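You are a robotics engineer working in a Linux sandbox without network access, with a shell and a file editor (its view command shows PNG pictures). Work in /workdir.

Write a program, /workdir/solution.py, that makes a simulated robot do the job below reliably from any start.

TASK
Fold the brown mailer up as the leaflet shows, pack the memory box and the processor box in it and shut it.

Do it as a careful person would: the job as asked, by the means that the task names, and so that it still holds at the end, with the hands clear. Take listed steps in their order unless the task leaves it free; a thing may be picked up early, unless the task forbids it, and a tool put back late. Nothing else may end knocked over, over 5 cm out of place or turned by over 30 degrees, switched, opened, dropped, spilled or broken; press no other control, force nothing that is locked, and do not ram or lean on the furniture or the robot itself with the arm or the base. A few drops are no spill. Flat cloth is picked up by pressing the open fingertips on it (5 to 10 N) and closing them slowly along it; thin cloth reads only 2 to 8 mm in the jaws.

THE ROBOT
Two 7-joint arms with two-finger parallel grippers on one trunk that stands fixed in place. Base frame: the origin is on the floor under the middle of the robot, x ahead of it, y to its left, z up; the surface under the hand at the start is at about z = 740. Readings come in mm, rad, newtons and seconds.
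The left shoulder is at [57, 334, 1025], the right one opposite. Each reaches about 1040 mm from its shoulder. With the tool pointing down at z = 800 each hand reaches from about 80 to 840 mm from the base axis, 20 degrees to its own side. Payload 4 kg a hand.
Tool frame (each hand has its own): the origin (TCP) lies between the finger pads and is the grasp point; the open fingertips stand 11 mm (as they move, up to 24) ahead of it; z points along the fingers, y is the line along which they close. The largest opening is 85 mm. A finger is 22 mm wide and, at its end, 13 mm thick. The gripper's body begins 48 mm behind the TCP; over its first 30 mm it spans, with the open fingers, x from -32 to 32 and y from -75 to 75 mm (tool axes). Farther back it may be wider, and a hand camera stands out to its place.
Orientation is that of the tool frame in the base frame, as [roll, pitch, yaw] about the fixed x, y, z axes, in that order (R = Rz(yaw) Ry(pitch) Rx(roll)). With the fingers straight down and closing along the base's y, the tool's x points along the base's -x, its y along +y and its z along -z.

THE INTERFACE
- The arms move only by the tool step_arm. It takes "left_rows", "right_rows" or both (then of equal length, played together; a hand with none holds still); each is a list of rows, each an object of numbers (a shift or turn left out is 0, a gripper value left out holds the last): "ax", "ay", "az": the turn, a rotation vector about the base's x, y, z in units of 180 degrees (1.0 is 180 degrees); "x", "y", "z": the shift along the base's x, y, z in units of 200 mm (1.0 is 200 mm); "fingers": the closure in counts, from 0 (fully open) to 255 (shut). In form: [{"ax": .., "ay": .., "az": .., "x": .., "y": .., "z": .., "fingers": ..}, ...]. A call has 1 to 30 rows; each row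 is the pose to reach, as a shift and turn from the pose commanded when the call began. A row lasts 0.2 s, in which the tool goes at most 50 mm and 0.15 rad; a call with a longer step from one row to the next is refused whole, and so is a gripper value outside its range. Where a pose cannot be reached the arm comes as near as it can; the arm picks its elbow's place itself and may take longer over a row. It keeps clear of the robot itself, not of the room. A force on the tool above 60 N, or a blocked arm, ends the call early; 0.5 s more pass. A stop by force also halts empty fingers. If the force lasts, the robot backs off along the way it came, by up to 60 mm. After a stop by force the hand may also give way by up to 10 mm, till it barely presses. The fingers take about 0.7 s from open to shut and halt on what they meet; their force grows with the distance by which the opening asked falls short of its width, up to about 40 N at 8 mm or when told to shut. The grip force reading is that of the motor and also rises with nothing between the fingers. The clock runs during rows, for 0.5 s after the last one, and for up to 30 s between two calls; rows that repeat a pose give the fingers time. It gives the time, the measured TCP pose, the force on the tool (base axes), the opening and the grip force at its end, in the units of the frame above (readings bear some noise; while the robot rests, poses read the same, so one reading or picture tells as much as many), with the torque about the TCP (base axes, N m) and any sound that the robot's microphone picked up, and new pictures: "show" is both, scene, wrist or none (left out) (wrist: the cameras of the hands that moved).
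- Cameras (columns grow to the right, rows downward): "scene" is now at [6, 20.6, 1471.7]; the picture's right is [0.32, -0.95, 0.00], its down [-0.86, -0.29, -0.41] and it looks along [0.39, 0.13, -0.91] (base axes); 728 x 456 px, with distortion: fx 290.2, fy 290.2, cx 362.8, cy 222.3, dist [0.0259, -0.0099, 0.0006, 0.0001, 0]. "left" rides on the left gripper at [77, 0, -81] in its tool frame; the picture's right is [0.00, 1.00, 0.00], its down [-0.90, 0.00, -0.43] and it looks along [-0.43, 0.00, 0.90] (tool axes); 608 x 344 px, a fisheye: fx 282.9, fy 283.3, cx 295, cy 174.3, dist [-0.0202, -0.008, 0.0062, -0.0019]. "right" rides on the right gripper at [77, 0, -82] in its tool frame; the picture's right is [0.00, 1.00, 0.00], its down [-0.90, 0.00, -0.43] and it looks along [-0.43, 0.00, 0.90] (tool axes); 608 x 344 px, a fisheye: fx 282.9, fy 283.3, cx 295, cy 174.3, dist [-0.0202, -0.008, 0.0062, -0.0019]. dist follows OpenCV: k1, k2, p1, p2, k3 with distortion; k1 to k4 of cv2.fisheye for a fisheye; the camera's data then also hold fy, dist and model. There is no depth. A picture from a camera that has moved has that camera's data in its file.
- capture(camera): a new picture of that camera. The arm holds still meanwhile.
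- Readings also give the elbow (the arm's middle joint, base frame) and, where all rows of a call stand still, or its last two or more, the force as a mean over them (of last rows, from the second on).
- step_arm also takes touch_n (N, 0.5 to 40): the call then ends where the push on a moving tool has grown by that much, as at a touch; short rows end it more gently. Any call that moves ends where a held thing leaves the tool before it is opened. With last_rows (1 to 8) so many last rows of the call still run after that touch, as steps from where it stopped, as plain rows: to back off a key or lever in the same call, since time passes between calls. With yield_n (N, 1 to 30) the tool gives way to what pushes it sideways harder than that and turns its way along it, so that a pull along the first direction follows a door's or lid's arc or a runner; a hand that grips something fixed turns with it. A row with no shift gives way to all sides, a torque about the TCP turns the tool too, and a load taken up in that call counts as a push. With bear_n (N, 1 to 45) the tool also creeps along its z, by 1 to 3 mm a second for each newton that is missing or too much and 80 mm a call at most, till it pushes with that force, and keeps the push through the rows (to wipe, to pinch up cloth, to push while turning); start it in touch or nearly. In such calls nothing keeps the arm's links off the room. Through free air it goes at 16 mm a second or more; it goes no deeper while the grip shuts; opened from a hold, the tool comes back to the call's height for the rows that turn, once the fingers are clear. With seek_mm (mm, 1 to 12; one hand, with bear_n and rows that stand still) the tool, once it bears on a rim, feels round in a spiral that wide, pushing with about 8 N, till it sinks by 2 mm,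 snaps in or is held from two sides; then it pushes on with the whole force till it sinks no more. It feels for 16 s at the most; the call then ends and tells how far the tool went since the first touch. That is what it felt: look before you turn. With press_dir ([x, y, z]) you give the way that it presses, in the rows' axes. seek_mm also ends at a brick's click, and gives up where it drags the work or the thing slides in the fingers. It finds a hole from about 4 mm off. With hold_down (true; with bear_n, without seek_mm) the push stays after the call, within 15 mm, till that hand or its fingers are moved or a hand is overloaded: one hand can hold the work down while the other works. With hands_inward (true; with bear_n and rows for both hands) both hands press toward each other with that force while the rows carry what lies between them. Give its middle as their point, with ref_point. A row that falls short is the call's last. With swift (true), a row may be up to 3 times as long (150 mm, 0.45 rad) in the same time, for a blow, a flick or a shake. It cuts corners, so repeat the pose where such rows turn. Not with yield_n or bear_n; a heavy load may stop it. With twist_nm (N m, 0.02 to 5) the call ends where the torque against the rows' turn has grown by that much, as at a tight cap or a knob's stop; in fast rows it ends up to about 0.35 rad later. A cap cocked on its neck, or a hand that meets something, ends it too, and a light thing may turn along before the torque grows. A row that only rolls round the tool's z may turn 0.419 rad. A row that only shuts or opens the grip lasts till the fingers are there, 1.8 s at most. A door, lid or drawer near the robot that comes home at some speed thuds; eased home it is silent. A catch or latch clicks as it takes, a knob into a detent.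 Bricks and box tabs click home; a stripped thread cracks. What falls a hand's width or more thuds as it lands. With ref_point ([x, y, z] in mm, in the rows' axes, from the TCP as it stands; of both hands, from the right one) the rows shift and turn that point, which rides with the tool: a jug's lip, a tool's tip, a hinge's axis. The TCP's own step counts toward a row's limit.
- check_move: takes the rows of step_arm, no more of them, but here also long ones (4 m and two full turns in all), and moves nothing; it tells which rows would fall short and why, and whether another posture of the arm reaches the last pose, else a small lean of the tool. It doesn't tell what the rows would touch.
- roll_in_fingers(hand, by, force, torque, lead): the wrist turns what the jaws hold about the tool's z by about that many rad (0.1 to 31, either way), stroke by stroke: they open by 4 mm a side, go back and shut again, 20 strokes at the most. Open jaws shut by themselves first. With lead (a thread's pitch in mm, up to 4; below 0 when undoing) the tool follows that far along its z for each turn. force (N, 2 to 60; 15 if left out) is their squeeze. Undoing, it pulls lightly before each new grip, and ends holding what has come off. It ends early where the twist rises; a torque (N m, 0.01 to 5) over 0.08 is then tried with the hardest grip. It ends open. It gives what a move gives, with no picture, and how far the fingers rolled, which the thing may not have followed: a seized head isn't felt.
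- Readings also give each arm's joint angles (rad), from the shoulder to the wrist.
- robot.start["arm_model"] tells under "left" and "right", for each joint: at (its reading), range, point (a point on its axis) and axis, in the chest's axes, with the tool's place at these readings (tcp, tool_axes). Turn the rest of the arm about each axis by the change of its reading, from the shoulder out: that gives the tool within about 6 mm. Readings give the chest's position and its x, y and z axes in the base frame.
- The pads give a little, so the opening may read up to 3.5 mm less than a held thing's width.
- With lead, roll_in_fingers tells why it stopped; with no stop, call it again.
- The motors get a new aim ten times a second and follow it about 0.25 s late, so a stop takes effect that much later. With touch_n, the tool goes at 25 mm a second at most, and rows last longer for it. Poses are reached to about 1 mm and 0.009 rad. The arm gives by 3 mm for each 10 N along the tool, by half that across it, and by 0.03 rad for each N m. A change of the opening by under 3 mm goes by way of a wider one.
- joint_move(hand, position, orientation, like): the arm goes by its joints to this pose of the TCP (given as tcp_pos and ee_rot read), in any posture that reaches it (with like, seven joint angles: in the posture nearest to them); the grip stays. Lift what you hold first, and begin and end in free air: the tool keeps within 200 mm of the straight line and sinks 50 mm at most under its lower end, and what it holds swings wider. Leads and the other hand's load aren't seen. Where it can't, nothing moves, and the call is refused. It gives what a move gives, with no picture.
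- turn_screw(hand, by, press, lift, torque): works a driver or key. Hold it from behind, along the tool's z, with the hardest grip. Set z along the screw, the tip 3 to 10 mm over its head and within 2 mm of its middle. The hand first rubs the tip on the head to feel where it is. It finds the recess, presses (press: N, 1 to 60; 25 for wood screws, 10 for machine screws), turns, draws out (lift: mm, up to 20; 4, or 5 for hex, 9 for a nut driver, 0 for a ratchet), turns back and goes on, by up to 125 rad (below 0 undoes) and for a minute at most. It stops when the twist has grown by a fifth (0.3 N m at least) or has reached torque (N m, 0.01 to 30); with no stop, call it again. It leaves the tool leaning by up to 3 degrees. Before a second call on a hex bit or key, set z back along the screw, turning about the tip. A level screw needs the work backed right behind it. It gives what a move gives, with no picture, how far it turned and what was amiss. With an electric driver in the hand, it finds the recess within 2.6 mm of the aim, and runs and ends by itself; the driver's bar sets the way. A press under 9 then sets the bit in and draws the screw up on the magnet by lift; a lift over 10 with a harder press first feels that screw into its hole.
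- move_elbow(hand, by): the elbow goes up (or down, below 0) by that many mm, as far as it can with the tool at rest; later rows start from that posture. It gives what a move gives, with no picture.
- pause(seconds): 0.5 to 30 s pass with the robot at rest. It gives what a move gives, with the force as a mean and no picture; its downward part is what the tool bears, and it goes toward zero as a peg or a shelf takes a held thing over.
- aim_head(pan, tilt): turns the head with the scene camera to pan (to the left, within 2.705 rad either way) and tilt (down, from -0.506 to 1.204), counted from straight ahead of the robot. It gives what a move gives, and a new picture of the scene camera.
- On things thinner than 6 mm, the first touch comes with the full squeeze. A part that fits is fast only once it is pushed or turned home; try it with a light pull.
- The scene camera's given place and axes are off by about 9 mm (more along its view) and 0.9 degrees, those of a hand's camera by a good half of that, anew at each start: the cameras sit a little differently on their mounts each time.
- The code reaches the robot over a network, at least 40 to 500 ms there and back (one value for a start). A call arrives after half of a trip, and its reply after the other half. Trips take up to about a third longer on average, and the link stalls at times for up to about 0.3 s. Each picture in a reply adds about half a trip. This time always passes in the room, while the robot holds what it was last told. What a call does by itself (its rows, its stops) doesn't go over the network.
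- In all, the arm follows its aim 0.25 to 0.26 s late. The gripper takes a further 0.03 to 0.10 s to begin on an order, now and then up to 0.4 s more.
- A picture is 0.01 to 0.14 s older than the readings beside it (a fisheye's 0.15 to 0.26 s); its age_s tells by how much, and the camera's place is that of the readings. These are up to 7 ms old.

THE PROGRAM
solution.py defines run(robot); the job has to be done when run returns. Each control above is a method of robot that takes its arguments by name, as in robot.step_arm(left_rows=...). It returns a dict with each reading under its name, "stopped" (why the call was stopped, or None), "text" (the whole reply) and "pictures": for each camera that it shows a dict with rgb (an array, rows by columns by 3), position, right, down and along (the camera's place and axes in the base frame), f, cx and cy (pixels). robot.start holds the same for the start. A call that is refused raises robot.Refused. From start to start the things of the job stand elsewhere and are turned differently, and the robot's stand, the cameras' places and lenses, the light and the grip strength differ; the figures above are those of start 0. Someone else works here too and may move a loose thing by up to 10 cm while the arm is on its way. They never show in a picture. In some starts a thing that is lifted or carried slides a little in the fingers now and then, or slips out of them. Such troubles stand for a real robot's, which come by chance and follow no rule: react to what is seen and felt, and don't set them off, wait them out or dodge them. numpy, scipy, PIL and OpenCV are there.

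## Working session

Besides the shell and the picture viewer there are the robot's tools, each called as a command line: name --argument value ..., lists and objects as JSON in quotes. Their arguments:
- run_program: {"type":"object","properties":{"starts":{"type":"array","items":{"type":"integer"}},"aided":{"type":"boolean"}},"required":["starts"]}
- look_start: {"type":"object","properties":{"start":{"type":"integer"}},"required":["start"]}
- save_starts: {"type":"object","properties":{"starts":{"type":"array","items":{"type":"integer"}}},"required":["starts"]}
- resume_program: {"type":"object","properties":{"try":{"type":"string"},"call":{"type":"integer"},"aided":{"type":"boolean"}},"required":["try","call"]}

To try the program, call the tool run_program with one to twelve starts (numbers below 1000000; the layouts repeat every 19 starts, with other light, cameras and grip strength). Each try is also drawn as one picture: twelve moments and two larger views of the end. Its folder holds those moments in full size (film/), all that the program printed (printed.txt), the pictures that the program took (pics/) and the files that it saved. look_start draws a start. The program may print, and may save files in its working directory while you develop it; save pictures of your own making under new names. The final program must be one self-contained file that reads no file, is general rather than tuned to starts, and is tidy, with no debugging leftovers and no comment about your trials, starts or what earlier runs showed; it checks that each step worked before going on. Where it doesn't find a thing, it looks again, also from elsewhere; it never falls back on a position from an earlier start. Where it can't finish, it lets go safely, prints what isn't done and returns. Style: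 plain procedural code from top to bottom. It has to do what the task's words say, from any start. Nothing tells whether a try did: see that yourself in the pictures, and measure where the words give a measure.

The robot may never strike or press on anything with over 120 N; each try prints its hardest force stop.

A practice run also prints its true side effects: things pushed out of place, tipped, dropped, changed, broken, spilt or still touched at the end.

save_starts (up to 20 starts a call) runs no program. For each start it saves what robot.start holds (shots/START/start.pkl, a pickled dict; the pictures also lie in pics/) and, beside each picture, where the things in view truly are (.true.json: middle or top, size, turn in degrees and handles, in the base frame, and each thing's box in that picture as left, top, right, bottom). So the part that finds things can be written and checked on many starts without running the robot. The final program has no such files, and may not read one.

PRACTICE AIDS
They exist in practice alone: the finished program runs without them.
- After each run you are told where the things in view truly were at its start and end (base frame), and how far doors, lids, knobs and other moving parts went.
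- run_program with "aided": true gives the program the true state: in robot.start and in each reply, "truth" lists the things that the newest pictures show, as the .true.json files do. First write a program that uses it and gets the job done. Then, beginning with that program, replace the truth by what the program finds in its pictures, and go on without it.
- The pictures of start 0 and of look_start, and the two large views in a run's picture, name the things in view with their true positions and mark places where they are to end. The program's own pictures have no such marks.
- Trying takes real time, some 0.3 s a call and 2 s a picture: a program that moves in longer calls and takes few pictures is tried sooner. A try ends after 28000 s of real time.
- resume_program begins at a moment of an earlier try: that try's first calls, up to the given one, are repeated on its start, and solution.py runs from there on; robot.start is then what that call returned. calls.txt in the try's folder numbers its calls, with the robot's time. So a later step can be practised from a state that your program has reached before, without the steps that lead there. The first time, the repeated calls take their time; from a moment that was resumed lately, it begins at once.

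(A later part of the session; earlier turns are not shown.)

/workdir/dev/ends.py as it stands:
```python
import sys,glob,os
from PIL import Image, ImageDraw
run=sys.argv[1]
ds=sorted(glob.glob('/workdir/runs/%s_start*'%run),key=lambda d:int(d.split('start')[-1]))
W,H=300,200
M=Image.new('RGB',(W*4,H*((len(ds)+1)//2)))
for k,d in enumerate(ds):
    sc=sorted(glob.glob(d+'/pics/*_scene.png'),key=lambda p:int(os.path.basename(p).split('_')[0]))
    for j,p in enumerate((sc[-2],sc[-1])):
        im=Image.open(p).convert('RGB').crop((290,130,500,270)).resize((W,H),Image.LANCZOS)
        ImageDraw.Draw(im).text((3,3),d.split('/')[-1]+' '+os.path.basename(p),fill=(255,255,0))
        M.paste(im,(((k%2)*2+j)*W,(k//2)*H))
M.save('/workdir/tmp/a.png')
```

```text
truly, parts that move: brown mailer left lid wing turns from 90 (shut) to 0 (open) degrees: 0 at the start, -1.3 to 167.1 on the way, 91.4 at the end; brown mailer tuck flap turns from 90 (shut) to 0 (open) degrees: -0 at the start, -77 to 112.5 on the way, 88.5 at the end; brown mailer right front ear turns from 90 (shut) to 0 (open) degrees: -0 at the start, -27.1 to 146.3 on the way, 89.4 at the end; brown mailer lid turns from 90 (shut) to 0 (open) degrees: -0 at the start, -12.8 to 91 on the way, 91 at the end; stapler arm turns from 0 (shut) to 9 (open) degrees: -0 at the start, -0 to -0 on the way, -0 at the end; brown mailer front wall turns from 90 (shut) to 0 (open) degrees: 0 at the start, -0.6 to 152.1 on the way, 85.2 at the end; brown mailer left back ear turns from 90 (shut) to 0 (open) degrees: 0 at the start, -17.1 to 154.2 on the way, 89.5 at the end; brown mailer right lid wing turns from 90 (shut) to 0 (open) degrees: 0 at the start, 0 to 168.9 on the way, 92.6 at the end
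The mailer is folded, packed and shut.

start 91: the program ran to its end; ended at 766 s after 375 calls; force stops 0; side effects: none; picture: runs/090_start91/film.png
truly, at the start (base frame, mm): brown mailer middle [457.0, -1.0, 741.0], turned -124.0 degrees; memory box middle [620.0, 89.0, 750.0], turned -144.0 degrees; brown mailer inside top [461.0, -3.0, 742.0], turned -124.0 degrees; processor box middle [463.0, 165.0, 750.0], turned -9.0 degrees; key switch middle [539.0, 374.0, 756.0], turned -90.0 degrees; key switch middle [495.0, 374.0, 756.0], turned -90.0 degrees; brown mailer right back ear middle [462.0, -132.0, 741.0], turned to 0.0 degrees (shut 90.0, open 0.0); key switch middle [451.0, 374.0, 756.0], turned -90.0 degrees; brown mailer right outer wall middle [393.0, -95.0, 741.0], turned to -0.0 degrees (shut 90.0, open 0.0); brown mailer right wall top middle [376.0, -120.0, 741.0], turned to -0.0 degrees (shut 90.0, open 0.0); key switch middle [539.0, 416.0, 756.0], turned -90.0 degrees; key switch middle [495.0, 416.0, 756.0], turned -90.0 degrees; switch holder middle [473.0, 395.0, 747.0], turned -90.0 degrees; brown mailer right inner wall middle [359.0, -144.0, 741.0], turned to -0.0 degrees (shut 90.0, open 0.0); key switch middle [407.0, 374.0, 756.0], turned -90.0 degrees; brown mailer right lid wing middle [532.0, -171.0, 741.0], turned to 0.0 degrees (shut 90.0, open 0.0)
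truly, at the end (base frame, mm): brown mailer left wall top middle [463.0, -52.0, 797.0], turned to 95.0 degrees (shut 90.0, open 0.0); brown mailer left outer wall middle [463.0, -49.0, 769.0], turned to 89.5 degrees (shut 90.0, open 0.0); brown mailer left inner wall middle [463.0, -54.0, 769.0], turned to 84.2 degrees (shut 90.0, open 0.0); brown mailer left lid wing middle [462.0, -58.0, 774.0], turned to 92.2 degrees (shut 90.0, open 0.0); brown mailer lid middle [450.0, -134.0, 795.0], turned to 91.0 degrees (shut 90.0, open 0.0); brown mailer back wall middle [500.0, -142.0, 769.0], turned to 91.4 degrees (shut 90.0, open 0.0); brown mailer front wall middle [400.0, -127.0, 769.0], turned to 89.0 degrees (shut 90.0, open 0.0); brown mailer right wall top middle [438.0, -217.0, 797.0], turned to 96.2 degrees (shut 90.0, open 0.0); brown mailer right inner wall middle [438.0, -214.0, 769.0], turned to 83.1 degrees (shut 90.0, open 0.0); brown mailer right outer wall middle [437.0, -219.0, 769.0], turned to 89.6 degrees (shut 90.0, open 0.0); rubber stamp middle [735.0, 215.0, 779.0], turned -100.0 degrees; key switch middle [495.0, 374.0, 756.0], turned -90.0 degrees; key switch middle [451.0, 374.0, 756.0], turned -90.0 degrees; key switch middle [539.0, 374.0, 756.0], turned -90.0 degrees; key switch middle [407.0, 374.0, 756.0], turned -90.0 degrees; switch holder middle [473.0, 395.0, 747.0], turned -90.0 degrees
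truly, parts that move: brown mailer right back ear turns from 90 (shut) to 0 (open) degrees: 0 at the start, -1.3 to 145.8 on the way, 90 at the end; brown mailer right outer wall turns from 90 (shut) to 0 (open) degrees: -0 at the start, -0.3 to 90.5 on the way, 89.6 at the end; brown mailer right wall top turns from 90 (shut) to 0 (open) degrees: -0 at the start, -0.2 to 97.3 on the way, 96.2 at the end; brown mailer right inner wall turns from 90 (shut) to 0 (open) degrees: -0 at the start, -0 to 128 on the way, 83.1 at the end; brown mailer right lid wing turns from 90 (shut) to 0 (open) degrees: 0 at the start, 0 to 167.9 on the way, 90.6 at the end; brown mailer front wall turns from 90 (shut) to 0 (open) degrees: -0 at the start, -0 to 151.7 on the way, 89 at the end; brown mailer back wall turns from 90 (shut) to 0 (open) degrees: -0 at the start, -0.1 to 146 on the way, 91.4 at the end; brown mailer left outer wall turns from 90 (shut) to 0 (open) degrees: 0 at the start, -1.1 to 90.6 on the way, 89.5 at the end
The mailer is folded, packed and shut.

start 92: the program ran to its end; ended at 824 s after 392 calls; force stops 0; side effects: none; picture: runs/090_start92/film.png
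truly, at the start (base frame, mm): brown mailer middle [388.0, -261.0, 741.0], turned -54.0 degrees; memory box middle [309.0, 65.0, 748.0], turned 50.0 degrees; brown mailer inside top [391.0, -259.0, 742.0], turned -54.0 degrees; processor box middle [424.0, 52.0, 748.0], turned -98.0 degrees; brown mailer right inner wall middle [489.0, -403.0, 741.0], turned to -0.0 degrees (shut 90.0, open 0.0); brown mailer left lid wing middle [459.0, -89.0, 741.0], turned to 0.0 degrees (shut 90.0, open 0.0); brown mailer right wall top middle [471.0, -379.0, 741.0], turned to -0.0 degrees (shut 90.0, open 0.0); key switch middle [395.0, 224.0, 756.0], turned -90.0 degrees; key switch middle [351.0, 224.0, 756.0], turned -90.0 degrees; brown mailer left back ear middle [389.0, -130.0, 741.0], turned to 0.0 degrees (shut 90.0, open 0.0); key switch middle [439.0, 224.0, 756.0], turned -90.0 degrees; key switch middle [307.0, 224.0, 756.0], turned -90.0 degrees; brown mailer left inner wall middle [286.0, -120.0, 741.0], turned to -0.0 degrees (shut 90.0, open 0.0); brown mailer right front ear middle [386.0, -392.0, 741.0], turned to -0.0 degrees (shut 90.0, open 0.0); brown mailer right outer wall middle [454.0, -354.0, 741.0], turned to -0.0 degrees (shut 90.0, open 0.0); stapler arm middle [759.0, -495.0, 781.0], turned to -0.0 degrees (shut 0.0, open 9.0)
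truly, at the end (base frame, mm): brown mailer left wall top middle [404.0, -63.0, 797.0], turned to 94.9 degrees (shut 90.0, open 0.0); brown mailer left outer wall middle [404.0, -61.0, 769.0], turned to 89.5 degrees (shut 90.0, open 0.0); brown mailer left lid wing middle [404.0, -69.0, 774.0], turned to 89.3 degrees (shut 90.0, open 0.0); brown mailer left inner wall middle [404.0, -66.0, 769.0], turned to 84.3 degrees (shut 90.0, open 0.0); brown mailer lid middle [405.0, -147.0, 795.0], turned to 91.0 degrees (shut 90.0, open 0.0); key switch middle [395.0, 224.0, 756.0], turned -90.0 degrees; key switch middle [439.0, 224.0, 756.0], turned -90.0 degrees; key switch middle [351.0, 224.0, 756.0], turned -90.0 degrees; brown mailer back wall middle [455.0, -146.0, 769.0], turned to 91.4 degrees (shut 90.0, open 0.0); brown mailer front wall middle [354.0, -147.0, 769.0], turned to 88.7 degrees (shut 90.0, open 0.0); key switch middle [307.0, 224.0, 756.0], turned -90.0 degrees; switch holder middle [373.0, 245.0, 747.0], turned -90.0 degrees; key switch middle [395.0, 266.0, 756.0], turned -90.0 degrees; rubber stamp middle [635.0, 65.0, 779.0], turned -100.0 degrees; key switch middle [439.0, 266.0, 756.0], turned -90.0 degrees; key switch middle [351.0, 266.0, 756.0], turned -90.0 degrees
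truly, parts that move: brown mailer right inner wall turns from 90 (shut) to 0 (open) degrees: -0 at the start, -0 to 128.2 on the way, 82.6 at the end; brown mailer left lid wing turns from 90 (shut) to 0 (open) degrees: 0 at the start, -1.5 to 164.8 on the way, 89.3 at the end; brown mailer right wall top turns from 90 (shut) to 0 (open) degrees: -0 at the start, -0.3 to 97.7 on the way, 96.5 at the end; brown mailer left back ear turns from 90 (shut) to 0 (open) degrees: 0 at the start, -12.9 to 149.8 on the way, 89.5 at the end; brown mailer left inner wall turns from 90 (shut) to 0 (open) degrees: -0 at the start, -0 to 135 on the way, 84.3 at the end; brown mailer right front ear turns from 90 (shut) to 0 (open) degrees: -0 at the start, -27.5 to 148.4 on the way, 89.4 at the end; brown mailer right outer wall turns from 90 (shut) to 0 (open) degrees: -0 at the start, -0.2 to 90.5 on the way, 89.6 at the end; stapler arm turns from 0 (shut) to 9 (open) degrees: -0 at the start, -0 to -0 on the way, -0 at the end
Trying again: the flap could not be raised.
The mailer is folded, packed and shut.

start 93: the program ran to its end; ended at 757 s after 360 calls; force stops 0; side effects: none; picture: runs/090_start93/film.png
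truly, at the start (base frame, mm): brown mailer middle [462.0, -250.0, 741.0], turned -20.0 degrees; memory box middle [344.0, 38.0, 748.0], turned -71.0 degrees; brown mailer inside top [463.0, -246.0, 742.0], turned -20.0 degrees; processor box middle [556.0, 68.0, 748.0], turned 128.0 degrees; brown mailer left lid wing middle [423.0, -68.0, 741.0], turned to 0.0 degrees (shut 90.0, open 0.0); brown mailer left back ear middle [389.0, -141.0, 741.0], turned to 0.0 degrees (shut 90.0, open 0.0); brown mailer front wall middle [436.0, -324.0, 741.0], turned to 0.0 degrees (shut 90.0, open 0.0); brown mailer tuck flap middle [540.0, -32.0, 741.0], turned to -0.0 degrees (shut 90.0, open 0.0); brown mailer lid middle [515.0, -102.0, 741.0], turned to -0.0 degrees (shut 90.0, open 0.0); brown mailer right front ear middle [535.0, -358.0, 741.0], turned to -0.0 degrees (shut 90.0, open 0.0); brown mailer right outer wall middle [569.0, -288.0, 741.0], turned to -0.0 degrees (shut 90.0, open 0.0); brown mailer left front ear middle [337.0, -287.0, 741.0], turned to -0.0 degrees (shut 90.0, open 0.0); brown mailer back wall middle [489.0, -175.0, 741.0], turned to -0.0 degrees (shut 90.0, open 0.0); brown mailer left outer wall middle [355.0, -211.0, 741.0], turned to -0.0 degrees (shut 90.0, open 0.0); brown mailer right wall top middle [598.0, -298.0, 741.0], turned to -0.0 degrees (shut 90.0, open 0.0); brown mailer left inner wall middle [298.0, -191.0, 741.0], turned to -0.0 degrees (shut 90.0, open 0.0)
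truly, at the end (base frame, mm): brown mailer left wall top middle [416.0, -55.0, 797.0], turned to 94.9 degrees (shut 90.0, open 0.0); brown mailer left outer wall middle [416.0, -53.0, 769.0], turned to 89.5 degrees (shut 90.0, open 0.0); brown mailer left lid wing middle [416.0, -62.0, 774.0], turned to 89.7 degrees (shut 90.0, open 0.0); brown mailer left inner wall middle [416.0, -58.0, 769.0], turned to 84.3 degrees (shut 90.0, open 0.0); brown mailer lid middle [415.0, -139.0, 795.0], turned to 91.0 degrees (shut 90.0, open 0.0); brown mailer tuck flap middle [366.0, -138.0, 768.0], turned to 88.5 degrees (shut 90.0, open 0.0); brown mailer front wall middle [362.0, -138.0, 769.0], turned to 86.7 degrees (shut 90.0, open 0.0); brown mailer back wall middle [465.0, -140.0, 769.0], turned to 91.4 degrees (shut 90.0, open 0.0); key switch middle [401.0, 274.0, 756.0], turned -90.0 degrees; key switch middle [445.0, 274.0, 756.0], turned -90.0 degrees; key switch middle [357.0, 274.0, 756.0], turned -90.0 degrees; switch holder middle [423.0, 295.0, 747.0], turned -90.0 degrees; brown mailer right wall top middle [414.0, -223.0, 797.0], turned to 95.5 degrees (shut 90.0, open 0.0); brown mailer right outer wall middle [414.0, -225.0, 769.0], turned to 89.5 degrees (shut 90.0, open 0.0); brown mailer right inner wall middle [414.0, -220.0, 769.0], turned to 83.7 degrees (shut 90.0, open 0.0); key switch middle [401.0, 316.0, 756.0], turned -90.0 degrees
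truly, parts that move: brown mailer left lid wing turns from 90 (shut) to 0 (open) degrees: 0 at the start, -1.4 to 166.4 on the way, 89.7 at the end; brown mailer left back ear turns from 90 (shut) to 0 (open) degrees: 0 at the start, -15.6 to 150.2 on the way, 89.5 at the end; brown mailer front wall turns from 90 (shut) to 0 (open) degrees: 0 at the start, 0 to 151.2 on the way, 86.7 at the end; brown mailer tuck flap turns from 90 (shut) to 0 (open) degrees: -0 at the start, -77 to 107.6 on the way, 88.5 at the end; brown mailer lid turns from 90 (shut) to 0 (open) degrees: -0 at the start, -11.9 to 91 on the way, 91 at the end; brown mailer right front ear turns from 90 (shut) to 0 (open) degrees: -0 at the start, -24.3 to 149.5 on the way, 89.4 at the end; brown mailer right outer wall turns from 90 (shut) to 0 (open) degrees: -0 at the start, -0.2 to 90.7 on the way, 89.5 at the end; brown mailer left front ear turns from 90 (shut) to 0 (open) degrees: -0 at the start, -24.3 to 152.4 on the way, 89.4 at the end
The mailer is folded, packed and shut.

start 94: the program ran to its end; ended at 789 s after 327 calls; force stops 0; side effects: none; picture: runs/090_start94/film.png
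truly, at the start (base frame, mm): brown mailer middle [567.0, -51.0, 741.0], turned -24.0 degrees; memory box middle [432.0, 186.0, 748.0], turned 150.0 degrees; brown mailer inside top [569.0, -47.0, 742.0], turned -24.0 degrees; processor box middle [430.0, 279.0, 748.0], turned -81.0 degrees; key switch middle [495.0, 424.0, 756.0], turned -90.0 degrees; key switch middle [539.0, 424.0, 756.0], turned -90.0 degrees; key switch middle [451.0, 424.0, 756.0], turned -90.0 degrees; key switch middle [407.0, 424.0, 756.0], turned -90.0 degrees; switch holder middle [473.0, 445.0, 747.0], turned -90.0 degrees; key switch middle [495.0, 466.0, 756.0], turned -90.0 degrees; key switch middle [539.0, 466.0, 756.0], turned -90.0 degrees; key switch middle [451.0, 466.0, 756.0], turned -90.0 degrees; brown mailer left lid wing middle [543.0, 134.0, 741.0], turned to 0.0 degrees (shut 90.0, open 0.0); key switch middle [407.0, 466.0, 756.0], turned -90.0 degrees; brown mailer left front ear middle [439.0, -78.0, 741.0], turned to -0.0 degrees (shut 90.0, open 0.0); brown mailer front wall middle [535.0, -122.0, 741.0], turned to 0.0 degrees (shut 90.0, open 0.0)
truly, at the end (base frame, mm): brown mailer middle [469.0, -139.0, 741.0], turned -92.0 degrees; brown mailer left wall top middle [472.0, -55.0, 797.0], turned to 94.9 degrees (shut 90.0, open 0.0); brown mailer left outer wall middle [472.0, -53.0, 769.0], turned to 89.5 degrees (shut 90.0, open 0.0); brown mailer left inner wall middle [472.0, -58.0, 769.0], turned to 84.4 degrees (shut 90.0, open 0.0); brown mailer left lid wing middle [471.0, -63.0, 774.0], turned to 92.8 degrees (shut 90.0, open 0.0); brown mailer left front ear middle [441.0, -54.0, 769.0], turned to 89.4 degrees (shut 90.0, open 0.0); brown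 mailer lid middle [469.0, -139.0, 795.0], turned to 91.0 degrees (shut 90.0, open 0.0); brown mailer tuck flap middle [420.0, -137.0, 768.0], turned to 88.5 degrees (shut 90.0, open 0.0); brown mailer front wall middle [416.0, -137.0, 769.0], turned to 84.9 degrees (shut 90.0, open 0.0); brown mailer back wall middle [519.0, -141.0, 769.0], turned to 91.4 degrees (shut 90.0, open 0.0); brown mailer right wall top middle [466.0, -223.0, 797.0], turned to 95.7 degrees (shut 90.0, open 0.0); brown mailer right outer wall middle [466.0, -225.0, 769.0], turned to 89.5 degrees (shut 90.0, open 0.0); brown mailer right inner wall middle [466.0, -220.0, 769.0], turned to 83.6 degrees (shut 90.0, open 0.0); rubber stamp middle [735.0, 265.0, 779.0], turned -100.0 degrees; key switch middle [451.0, 424.0, 756.0], turned -90.0 degrees; key switch middle [495.0, 424.0, 756.0], turned -90.0 degrees
truly, parts that move: brown mailer left lid wing turns from 90 (shut) to 0 (open) degrees: 0 at the start, -1.3 to 168 on the way, 92.8 at the end; brown mailer left front ear turns from 90 (shut) to 0 (open) degrees: -0 at the start, -27.1 to 152.3 on the way, 89.4 at the end; brown mailer front wall turns from 90 (shut) to 0 (open) degrees: 0 at the start, -0.4 to 152.1 on the way, 84.9 at the end; brown mailer left outer wall turns from 90 (shut) to 0 (open) degrees: -0 at the start, -1 to 90.6 on the way, 89.5 at the end; brown mailer back wall turns from 90 (shut) to 0 (open) degrees: -0 at the start, -0.1 to 148.1 on the way, 91.4 at the end; brown mailer right outer wall turns from 90 (shut) to 0 (open) degrees: -0 at the start, -0.2 to 90.6 on the way, 89.5 at the end; brown mailer right back ear turns from 90 (shut) to 0 (open) degrees: 0 at the start, -5.3 to 143.5 on the way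, 90 at the end; brown mailer right front ear turns from 90 (shut) to 0 (open) degrees: -0 at the start, -27.1 to 147.1 on the way, 89.4 at the end
The mailer is folded, packed and shut.

start 95: the program ran to its end; ended at 811 s after 338 calls; force stops 0; side effects: none; picture: runs/090_start95/film.png
truly, at the start (base frame, mm): brown mailer middle [383.0, -87.0, 741.0], turned -55.0 degrees; memory box middle [308.0, 270.0, 748.0], turned -96.0 degrees; brown mailer inside top [386.0, -84.0, 742.0], turned -55.0 degrees; processor box middle [418.0, 173.0, 748.0], turned 90.0 degrees; rubber stamp middle [635.0, 265.0, 779.0], turned -100.0 degrees; brown mailer right back ear middle [507.0, -128.0, 741.0], turned to 0.0 degrees (shut 90.0, open 0.0); brown mailer right wall top middle [466.0, -204.0, 741.0], turned to -0.0 degrees (shut 90.0, open 0.0); brown mailer right inner wall middle [483.0, -228.0, 741.0], turned to -0.0 degrees (shut 90.0, open 0.0); brown mailer right outer wall middle [448.0, -180.0, 741.0], turned to -0.0 degrees (shut 90.0, open 0.0); brown mailer right lid wing middle [568.0, -75.0, 741.0], turned to 0.0 degrees (shut 90.0, open 0.0); brown mailer left lid wing middle [455.0, 85.0, 741.0], turned to 0.0 degrees (shut 90.0, open 0.0); key switch middle [439.0, 424.0, 756.0], turned -90.0 degrees; brown mailer right front ear middle [380.0, -217.0, 741.0], turned to -0.0 degrees (shut 90.0, open 0.0); brown mailer back wall middle [447.0, -41.0, 741.0], turned to -0.0 degrees (shut 90.0, open 0.0); key switch middle [395.0, 424.0, 756.0], turned -90.0 degrees; brown mailer lid middle [511.0, 4.0, 741.0], turned to -0.0 degrees (shut 90.0, open 0.0)
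truly, at the end (base frame, mm): brown mailer left wall top middle [409.0, -54.0, 797.0], turned to 94.8 degrees (shut 90.0, open 0.0); brown mailer left outer wall middle [409.0, -52.0, 769.0], turned to 89.5 degrees (shut 90.0, open 0.0); brown mailer left inner wall middle [409.0, -57.0, 769.0], turned to 84.4 degrees (shut 90.0, open 0.0); brown mailer left lid wing middle [408.0, -61.0, 774.0], turned to 91.4 degrees (shut 90.0, open 0.0); brown mailer lid middle [408.0, -138.0, 795.0], turned to 91.0 degrees (shut 90.0, open 0.0); brown mailer back wall middle [459.0, -138.0, 769.0], turned to 91.4 degrees (shut 90.0, open 0.0); brown mailer tuck flap middle [359.0, -138.0, 768.0], turned to 88.5 degrees (shut 90.0, open 0.0); brown mailer front wall middle [355.0, -138.0, 769.0], turned to 85.0 degrees (shut 90.0, open 0.0); brown mailer right wall top middle [408.0, -222.0, 797.0], turned to 96.4 degrees (shut 90.0, open 0.0); brown mailer right outer wall middle [408.0, -224.0, 769.0], turned to 89.6 degrees (shut 90.0, open 0.0); brown mailer right inner wall middle [408.0, -219.0, 769.0], turned to 82.8 degrees (shut 90.0, open 0.0); rubber stamp middle [635.0, 265.0, 779.0], turned -100.0 degrees; leaflet middle [770.0, -21.0, 873.0], turned -91.0 degrees; key switch middle [395.0, 424.0, 756.0], turned -90.0 degrees; key switch middle [439.0, 424.0, 756.0], turned -90.0 degrees; key switch middle [351.0, 424.0, 756.0], turned -90.0 degrees
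truly, parts that move: brown mailer right back ear turns from 90 (shut) to 0 (open) degrees: 0 at the start, -4.5 to 144 on the way, 89.7 at the end; brown mailer right wall top turns from 90 (shut) to 0 (open) degrees: -0 at the start, -0.2 to 97.3 on the way, 96.4 at the end; brown mailer right inner wall turns from 90 (shut) to 0 (open) degrees: -0 at the start, -0 to 128.2 on the way, 82.8 at the end; brown mailer right outer wall turns from 90 (shut) to 0 (open) degrees: -0 at the start, -0.2 to 90.5 on the way, 89.6 at the end; brown mailer right lid wing turns from 90 (shut) to 0 (open) degrees: 0 at the start, 0 to 164.8 on the way, 90.6 at the end; brown mailer left lid wing turns from 90 (shut) to 0 (open) degrees: 0 at the start, -1.6 to 167.4 on the way, 91.4 at the end; brown mailer right front ear turns from 90 (shut) to 0 (open) degrees: -0 at the start, -25.7 to 148.9 on the way, 89.4 at the end; brown mailer back wall turns from 90 (shut) to 0 (open) degrees: -0 at the start, -0 to 148.1 on the way, 91.4 at the end
The mailer is folded, packed and shut.

start 96: the program ran to its end; ended at 767 s after 351 calls; force stops 0; side effects: none; picture: runs/090_start96/film.png
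truly, at the start (base frame, mm): brown mailer middle [359.0, -205.0, 741.0], turned -64.0 degrees; memory box middle [288.0, 150.0, 748.0], turned -11.0 degrees; brown mailer inside top [363.0, -203.0, 742.0], turned -64.0 degrees; processor box middle [358.0, 28.0, 748.0], turned -179.0 degrees; stapler arm middle [759.0, -445.0, 781.0], turned to -0.0 degrees (shut 0.0, open 9.0); stapler middle [760.0, -445.0, 756.0], turned 175.0 degrees; brown mailer right inner wall middle [435.0, -362.0, 741.0], turned to -0.0 degrees (shut 90.0, open 0.0); brown mailer right wall top middle [422.0, -335.0, 741.0], turned to -0.0 degrees (shut 90.0, open 0.0); brown mailer left lid wing middle [458.0, -48.0, 741.0], turned to 0.0 degrees (shut 90.0, open 0.0); rubber stamp middle [635.0, 115.0, 779.0], turned -100.0 degrees; brown mailer right outer wall middle [409.0, -308.0, 741.0], turned to -0.0 degrees (shut 90.0, open 0.0); brown mailer right back ear middle [475.0, -266.0, 741.0], turned to 0.0 degrees (shut 90.0, open 0.0); brown mailer left back ear middle [382.0, -76.0, 741.0], turned to 0.0 degrees (shut 90.0, open 0.0); key switch middle [439.0, 274.0, 756.0], turned -90.0 degrees; key switch middle [395.0, 274.0, 756.0], turned -90.0 degrees; brown mailer right lid wing middle [544.0, -224.0, 741.0], turned to 0.0 degrees (shut 90.0, open 0.0)
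truly, at the end (base frame, mm): brown mailer left wall top middle [398.0, -56.0, 797.0], turned to 94.7 degrees (shut 90.0, open 0.0); brown mailer left outer wall middle [398.0, -54.0, 769.0], turned to 89.5 degrees (shut 90.0, open 0.0); brown mailer left inner wall middle [398.0, -59.0, 769.0], turned to 84.5 degrees (shut 90.0, open 0.0); brown mailer left lid wing middle [398.0, -63.0, 774.0], turned to 92.3 degrees (shut 90.0, open 0.0); brown mailer lid middle [398.0, -140.0, 795.0], turned to 91.0 degrees (shut 90.0, open 0.0); brown mailer back wall middle [449.0, -140.0, 769.0], turned to 91.4 degrees (shut 90.0, open 0.0); brown mailer tuck flap middle [349.0, -140.0, 768.0], turned to 88.5 degrees (shut 90.0, open 0.0); brown mailer front wall middle [345.0, -140.0, 769.0], turned to 85.3 degrees (shut 90.0, open 0.0); key switch middle [395.0, 274.0, 756.0], turned -90.0 degrees; key switch middle [439.0, 274.0, 756.0], turned -90.0 degrees; key switch middle [351.0, 274.0, 756.0], turned -90.0 degrees; rubber stamp middle [635.0, 115.0, 779.0], turned -100.0 degrees; key switch middle [307.0, 274.0, 756.0], turned -90.0 degrees; brown mailer right wall top middle [398.0, -224.0, 797.0], turned to 96.0 degrees (shut 90.0, open 0.0); switch holder middle [373.0, 295.0, 747.0], turned -90.0 degrees; brown mailer right outer wall middle [398.0, -226.0, 769.0], turned to 89.6 degrees (shut 90.0, open 0.0)
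truly, parts that move: stapler arm turns from 0 (shut) to 9 (open) degrees: -0 at the start, -0 to -0 on the way, -0 at the end; brown mailer right inner wall turns from 90 (shut) to 0 (open) degrees: -0 at the start, -0 to 128.2 on the way, 83.2 at the end; brown mailer right wall top turns from 90 (shut) to 0 (open) degrees: -0 at the start, -0.7 to 97.3 on the way, 96 at the end; brown mailer left lid wing turns from 90 (shut) to 0 (open) degrees: 0 at the start, -1.5 to 170.2 on the way, 92.3 at the end; brown mailer right outer wall turns from 90 (shut) to 0 (open) degrees: -0 at the start, -0.2 to 90.5 on the way, 89.6 at the end; brown mailer right back ear turns from 90 (shut) to 0 (open) degrees: 0 at the start, -1.2 to 143.8 on the way, 90 at the end; brown mailer left back ear turns from 90 (shut) to 0 (open) degrees: 0 at the start, -13.6 to 153.7 on the way, 89.5 at the end; brown mailer right lid wing turns from 90 (shut) to 0 (open) degrees: 0 at the start, 0 to 170.7 on the way, 92.6 at the end
The mailer is folded, packed and shut.

start 97: the program ran to its end; ended at 772 s after 383 calls; force stops 0; side effects: none; picture: runs/090_start97/film.png
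truly, at the start (base frame, mm): brown mailer middle [535.0, -241.0, 741.0], turned -107.0 degrees; memory box middle [460.0, 62.0, 748.0], turned -97.0 degrees; brown mailer inside top [539.0, -242.0, 742.0], turned -107.0 degrees; processor box middle [625.0, -34.0, 750.0], turned -143.0 degrees; key switch middle [545.0, 224.0, 756.0], turned -90.0 degrees; key switch middle [501.0, 224.0, 756.0], turned -90.0 degrees; key switch middle [589.0, 224.0, 756.0], turned -90.0 degrees; key switch middle [457.0, 224.0, 756.0], turned -90.0 degrees; switch holder middle [523.0, 245.0, 747.0], turned -90.0 degrees; key switch middle [545.0, 266.0, 756.0], turned -90.0 degrees; key switch middle [501.0, 266.0, 756.0], turned -90.0 degrees; key switch middle [589.0, 266.0, 756.0], turned -90.0 degrees; key switch middle [457.0, 266.0, 756.0], turned -90.0 degrees; brown mailer left inner wall middle [586.0, -75.0, 741.0], turned to -0.0 degrees (shut 90.0, open 0.0); brown mailer left wall top middle [577.0, -103.0, 741.0], turned to -0.0 degrees (shut 90.0, open 0.0); brown mailer left front ear middle [492.0, -118.0, 741.0], turned to -0.0 degrees (shut 90.0, open 0.0)
truly, at the end (base frame, mm): brown mailer left wall top middle [475.0, -55.0, 797.0], turned to 94.9 degrees (shut 90.0, open 0.0); brown mailer left outer wall middle [475.0, -53.0, 769.0], turned to 89.5 degrees (shut 90.0, open 0.0); brown mailer left lid wing middle [474.0, -62.0, 774.0], turned to 90.7 degrees (shut 90.0, open 0.0); brown mailer left inner wall middle [475.0, -58.0, 769.0], turned to 84.3 degrees (shut 90.0, open 0.0); brown mailer lid middle [467.0, -139.0, 795.0], turned to 91.0 degrees (shut 90.0, open 0.0); key switch middle [501.0, 224.0, 756.0], turned -90.0 degrees; key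 switch middle [457.0, 224.0, 756.0], turned -90.0 degrees; key switch middle [545.0, 224.0, 756.0], turned -90.0 degrees; brown mailer back wall middle [517.0, -143.0, 769.0], turned to 91.4 degrees (shut 90.0, open 0.0); brown mailer tuck flap middle [418.0, -134.0, 768.0], turned to 88.5 degrees (shut 90.0, open 0.0); brown mailer front wall middle [414.0, -134.0, 769.0], turned to 85.4 degrees (shut 90.0, open 0.0); switch holder middle [523.0, 245.0, 747.0], turned -90.0 degrees; key switch middle [501.0, 266.0, 756.0], turned -90.0 degrees; key switch middle [457.0, 266.0, 756.0], turned -90.0 degrees; key switch middle [545.0, 266.0, 756.0], turned -90.0 degrees; brown mailer right wall top middle [460.0, -222.0, 797.0], turned to 95.8 degrees (shut 90.0, open 0.0)
truly, parts that move: brown mailer left inner wall turns from 90 (shut) to 0 (open) degrees: -0 at the start, -0 to 136 on the way, 84.3 at the end; brown mailer left wall top turns from 90 (shut) to 0 (open) degrees: -0 at the start, -0.2 to 97 on the way, 94.9 at the end; brown mailer left front ear turns from 90 (shut) to 0 (open) degrees: -0 at the start, -26.1 to 149.9 on the way, 89.4 at the end; brown mailer right front ear turns from 90 (shut) to 0 (open) degrees: -0 at the start, -26.1 to 146.2 on the way, 89.4 at the end; brown mailer right outer wall turns from 90 (shut) to 0 (open) degrees: -0 at the start, -0.4 to 90.6 on the way, 89.5 at the end; brown mailer front wall turns from 90 (shut) to 0 (open) degrees: -0 at the start, -0 to 151.8 on the way, 85.4 at the end; brown mailer right wall top turns from 90 (shut) to 0 (open) degrees: -0 at the start, -0.3 to 97.2 on the way, 95.8 at the end; brown mailer right inner wall turns from 90 (shut) to 0 (open) degrees: -0 at the start, -0 to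 128.3 on the way, 83.4 at the end
Trying again: the flap could not be raised.
The mailer is folded, packed and shut.

start 98: the program ran to its end; ended at 835 s after 393 calls; force stops 0; side effects: none; picture: runs/090_start98/film.png
truly, at the start (base frame, mm): brown mailer middle [448.0, -145.0, 741.0], turned 166.0 degrees; memory box middle [324.0, 71.0, 748.0], turned 5.0 degrees; brown mailer inside top [447.0, -149.0, 742.0], turned 166.0 degrees; processor box middle [430.0, 112.0, 748.0], turned 155.0 degrees; key switch middle [445.0, 274.0, 756.0], turned -90.0 degrees; key switch middle [401.0, 274.0, 756.0], turned -90.0 degrees; key switch middle [489.0, 274.0, 756.0], turned -90.0 degrees; brown mailer left lid wing middle [505.0, -322.0, 741.0], turned to 0.0 degrees (shut 90.0, open 0.0); brown mailer lid middle [410.0, -297.0, 741.0], turned to -0.0 degrees (shut 90.0, open 0.0); brown mailer back wall middle [429.0, -222.0, 741.0], turned to -0.0 degrees (shut 90.0, open 0.0); brown mailer left back ear middle [532.0, -246.0, 741.0], turned to 0.0 degrees (shut 90.0, open 0.0); key switch middle [357.0, 274.0, 756.0], turned -90.0 degrees; switch holder middle [423.0, 295.0, 747.0], turned -90.0 degrees; key switch middle [445.0, 316.0, 756.0], turned -90.0 degrees; key switch middle [401.0, 316.0, 756.0], turned -90.0 degrees; key switch middle [489.0, 316.0, 756.0], turned -90.0 degrees
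truly, at the end (base frame, mm): brown mailer left wall top middle [406.0, -58.0, 797.0], turned to 94.9 degrees (shut 90.0, open 0.0); brown mailer left outer wall middle [406.0, -55.0, 769.0], turned to 89.5 degrees (shut 90.0, open 0.0); brown mailer left lid wing middle [405.0, -64.0, 774.0], turned to 90.6 degrees (shut 90.0, open 0.0); brown mailer left inner wall middle [405.0, -61.0, 769.0], turned to 84.4 degrees (shut 90.0, open 0.0); brown mailer left front ear middle [375.0, -54.0, 769.0], turned to 89.4 degrees (shut 90.0, open 0.0); brown mailer lid middle [396.0, -141.0, 795.0], turned to 91.0 degrees (shut 90.0, open 0.0); brown mailer tuck flap middle [347.0, -135.0, 768.0], turned to 88.5 degrees (shut 90.0, open 0.0); brown mailer front wall middle [343.0, -135.0, 769.0], turned to 84.9 degrees (shut 90.0, open 0.0); brown mailer back wall middle [446.0, -147.0, 769.0], turned to 91.4 degrees (shut 90.0, open 0.0); key switch middle [401.0, 274.0, 756.0], turned -90.0 degrees; key switch middle [445.0, 274.0, 756.0], turned -90.0 degrees; key switch middle [357.0, 274.0, 756.0], turned -90.0 degrees; key switch middle [489.0, 274.0, 756.0], turned -90.0 degrees; switch holder middle [423.0, 295.0, 747.0], turned -90.0 degrees; brown mailer right wall top middle [386.0, -224.0, 797.0], turned to 95.5 degrees (shut 90.0, open 0.0); brown mailer right outer wall middle [386.0, -226.0, 769.0], turned to 89.5 degrees (shut 90.0, open 0.0)
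truly, parts that move: brown mailer left lid wing turns from 90 (shut) to 0 (open) degrees: 0 at the start, -1.5 to 165.8 on the way, 90.6 at the end; brown mailer lid turns from 90 (shut) to 0 (open) degrees: -0 at the start, -11.2 to 91 on the way, 91 at the end; brown mailer back wall turns from 90 (shut) to 0 (open) degrees: -0 at the start, -0.1 to 147.7 on the way, 91.4 at the end; brown mailer left back ear turns from 90 (shut) to 0 (open) degrees: 0 at the start, -14.7 to 149.7 on the way, 89.5 at the end; brown mailer tuck flap turns from 90 (shut) to 0 (open) degrees: -0 at the start, -78.5 to 109.9 on the way, 88.5 at the end; brown mailer right lid wing turns from 90 (shut) to 0 (open) degrees: 0 at the start, 0 to 166.7 on the way, 91 at the end; brown mailer front wall turns from 90 (shut) to 0 (open) degrees: 0 at the start, 0 to 152 on the way, 84.9 at the end; brown mailer left outer wall turns from 90 (shut) to 0 (open) degrees: -0 at the start, -0.7 to 90.6 on the way, 89.5 at the end
Trying again: the flap could not be raised.
The mailer is folded, packed and shut.

start 99: the program ran to its end; ended at 756 s after 322 calls; force stops 0; side effects: none; picture: runs/090_start99/film.png
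truly, at the start (base frame, mm): brown mailer middle [385.0, -75.0, 741.0], turned -95.0 degrees; memory box middle [566.0, 289.0, 748.0], turned 109.0 degrees; brown mailer inside top [389.0, -75.0, 742.0], turned -95.0 degrees; processor box middle [592.0, 172.0, 748.0], turned -65.0 degrees; brown mailer right lid wing middle [534.0, -186.0, 741.0], turned to 0.0 degrees (shut 90.0, open 0.0); brown mailer lid middle [542.0, -88.0, 741.0], turned to -0.0 degrees (shut 90.0, open 0.0); brown mailer right back ear middle [453.0, -187.0, 741.0], turned to 0.0 degrees (shut 90.0, open 0.0); brown mailer back wall middle [464.0, -82.0, 741.0], turned to -0.0 degrees (shut 90.0, open 0.0); brown mailer tuck flap middle [616.0, -94.0, 741.0], turned to -0.0 degrees (shut 90.0, open 0.0); key switch middle [539.0, 424.0, 756.0], turned -90.0 degrees; key switch middle [495.0, 424.0, 756.0], turned -90.0 degrees; brown mailer right outer wall middle [376.0, -189.0, 741.0], turned to -0.0 degrees (shut 90.0, open 0.0); key switch middle [451.0, 424.0, 756.0], turned -90.0 degrees; brown mailer left lid wing middle [551.0, 10.0, 741.0], turned to 0.0 degrees (shut 90.0, open 0.0); brown mailer right wall top middle [373.0, -219.0, 741.0], turned to -0.0 degrees (shut 90.0, open 0.0); key switch middle [539.0, 466.0, 756.0], turned -90.0 degrees
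truly, at the end (base frame, mm): brown mailer left wall top middle [431.0, -48.0, 797.0], turned to 94.9 degrees (shut 90.0, open 0.0); brown mailer left outer wall middle [431.0, -46.0, 769.0], turned to 89.5 degrees (shut 90.0, open 0.0); brown mailer left inner wall middle [431.0, -51.0, 769.0], turned to 84.4 degrees (shut 90.0, open 0.0); brown mailer left lid wing middle [431.0, -55.0, 774.0], turned to 91.5 degrees (shut 90.0, open 0.0); brown mailer lid middle [429.0, -132.0, 795.0], turned to 91.9 degrees (shut 90.0, open 0.0); brown mailer back wall middle [479.0, -134.0, 769.0], turned to 90.5 degrees (shut 90.0, open 0.0); brown mailer tuck flap middle [379.0, -130.0, 768.0], turned to 87.5 degrees (shut 90.0, open 0.0); brown mailer front wall middle [375.0, -130.0, 769.0], turned to 85.0 degrees (shut 90.0, open 0.0); brown mailer right wall top middle [425.0, -216.0, 797.0], turned to 95.6 degrees (shut 90.0, open 0.0); brown mailer right outer wall middle [425.0, -218.0, 769.0], turned to 89.5 degrees (shut 90.0, open 0.0); brown mailer right inner wall middle [425.0, -213.0, 769.0], turned to 83.6 degrees (shut 90.0, open 0.0); rubber stamp middle [735.0, 265.0, 779.0], turned -100.0 degrees; key switch middle [451.0, 424.0, 756.0], turned -90.0 degrees; key switch middle [407.0, 424.0, 756.0], turned -90.0 degrees; key switch middle [495.0, 424.0, 756.0], turned -90.0 degrees; key switch middle [539.0, 424.0, 756.0], turned -90.0 degrees
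truly, parts that move: brown mailer right lid wing turns from 90 (shut) to 0 (open) degrees: 0 at the start, 0 to 166 on the way, 91.8 at the end; brown mailer lid turns from 90 (shut) to 0 (open) degrees: -0 at the start, -14.7 to 91.9 on the way, 91.9 at the end; brown mailer right back ear turns from 90 (shut) to 0 (open) degrees: 0 at the start, -1.2 to 142.5 on the way, 90.1 at the end; brown mailer back wall turns from 90 (shut) to 0 (open) degrees: -0 at the start, -0 to 147.8 on the way, 90.5 at the end; brown mailer tuck flap turns from 90 (shut) to 0 (open) degrees: -0 at the start, -78.2 to 107.4 on the way, 87.5 at the end; brown mailer right outer wall turns from 90 (shut) to 0 (open) degrees: -0 at the start, -0.2 to 90.5 on the way, 89.5 at the end; brown mailer left lid wing turns from 90 (shut) to 0 (open) degrees: 0 at the start, -1.4 to 166.9 on the way, 91.5 at the end; brown mailer right wall top turns from 90 (shut) to 0 (open) degrees: -0 at the start, -0.2 to 97.2 on the way, 95.6 at the end
The mailer is folded, packed and shut.
```

```bash
cd /workdir && python3 dev/ends.py 090 && cmp solution.py final_090.py && cmp solution.py runs/090_start99/solution.py && echo "solution.py is the tried file"; cat runs/090_start*/printed.txt | sort | uniq -c; grep -nE "open\(|pickle|DEV|truth|#dev" solution.py
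```

```text
solution.py is the tried file
     12 The mailer is folded, packed and shut.
      4 Trying again: the flap could not be raised.
```

View /workdir/tmp/a.png

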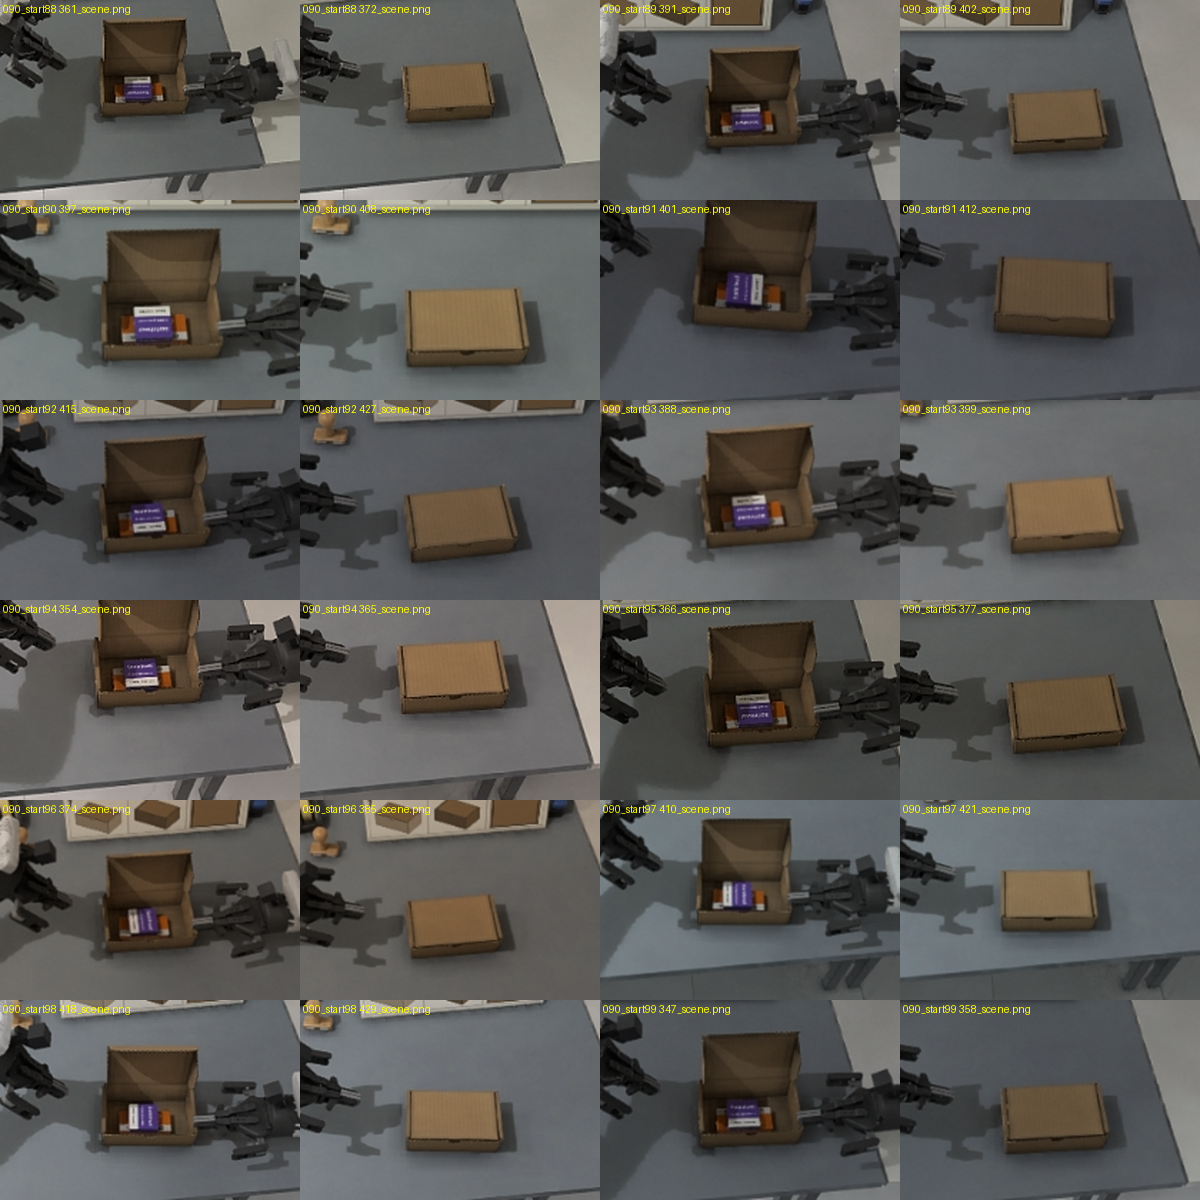

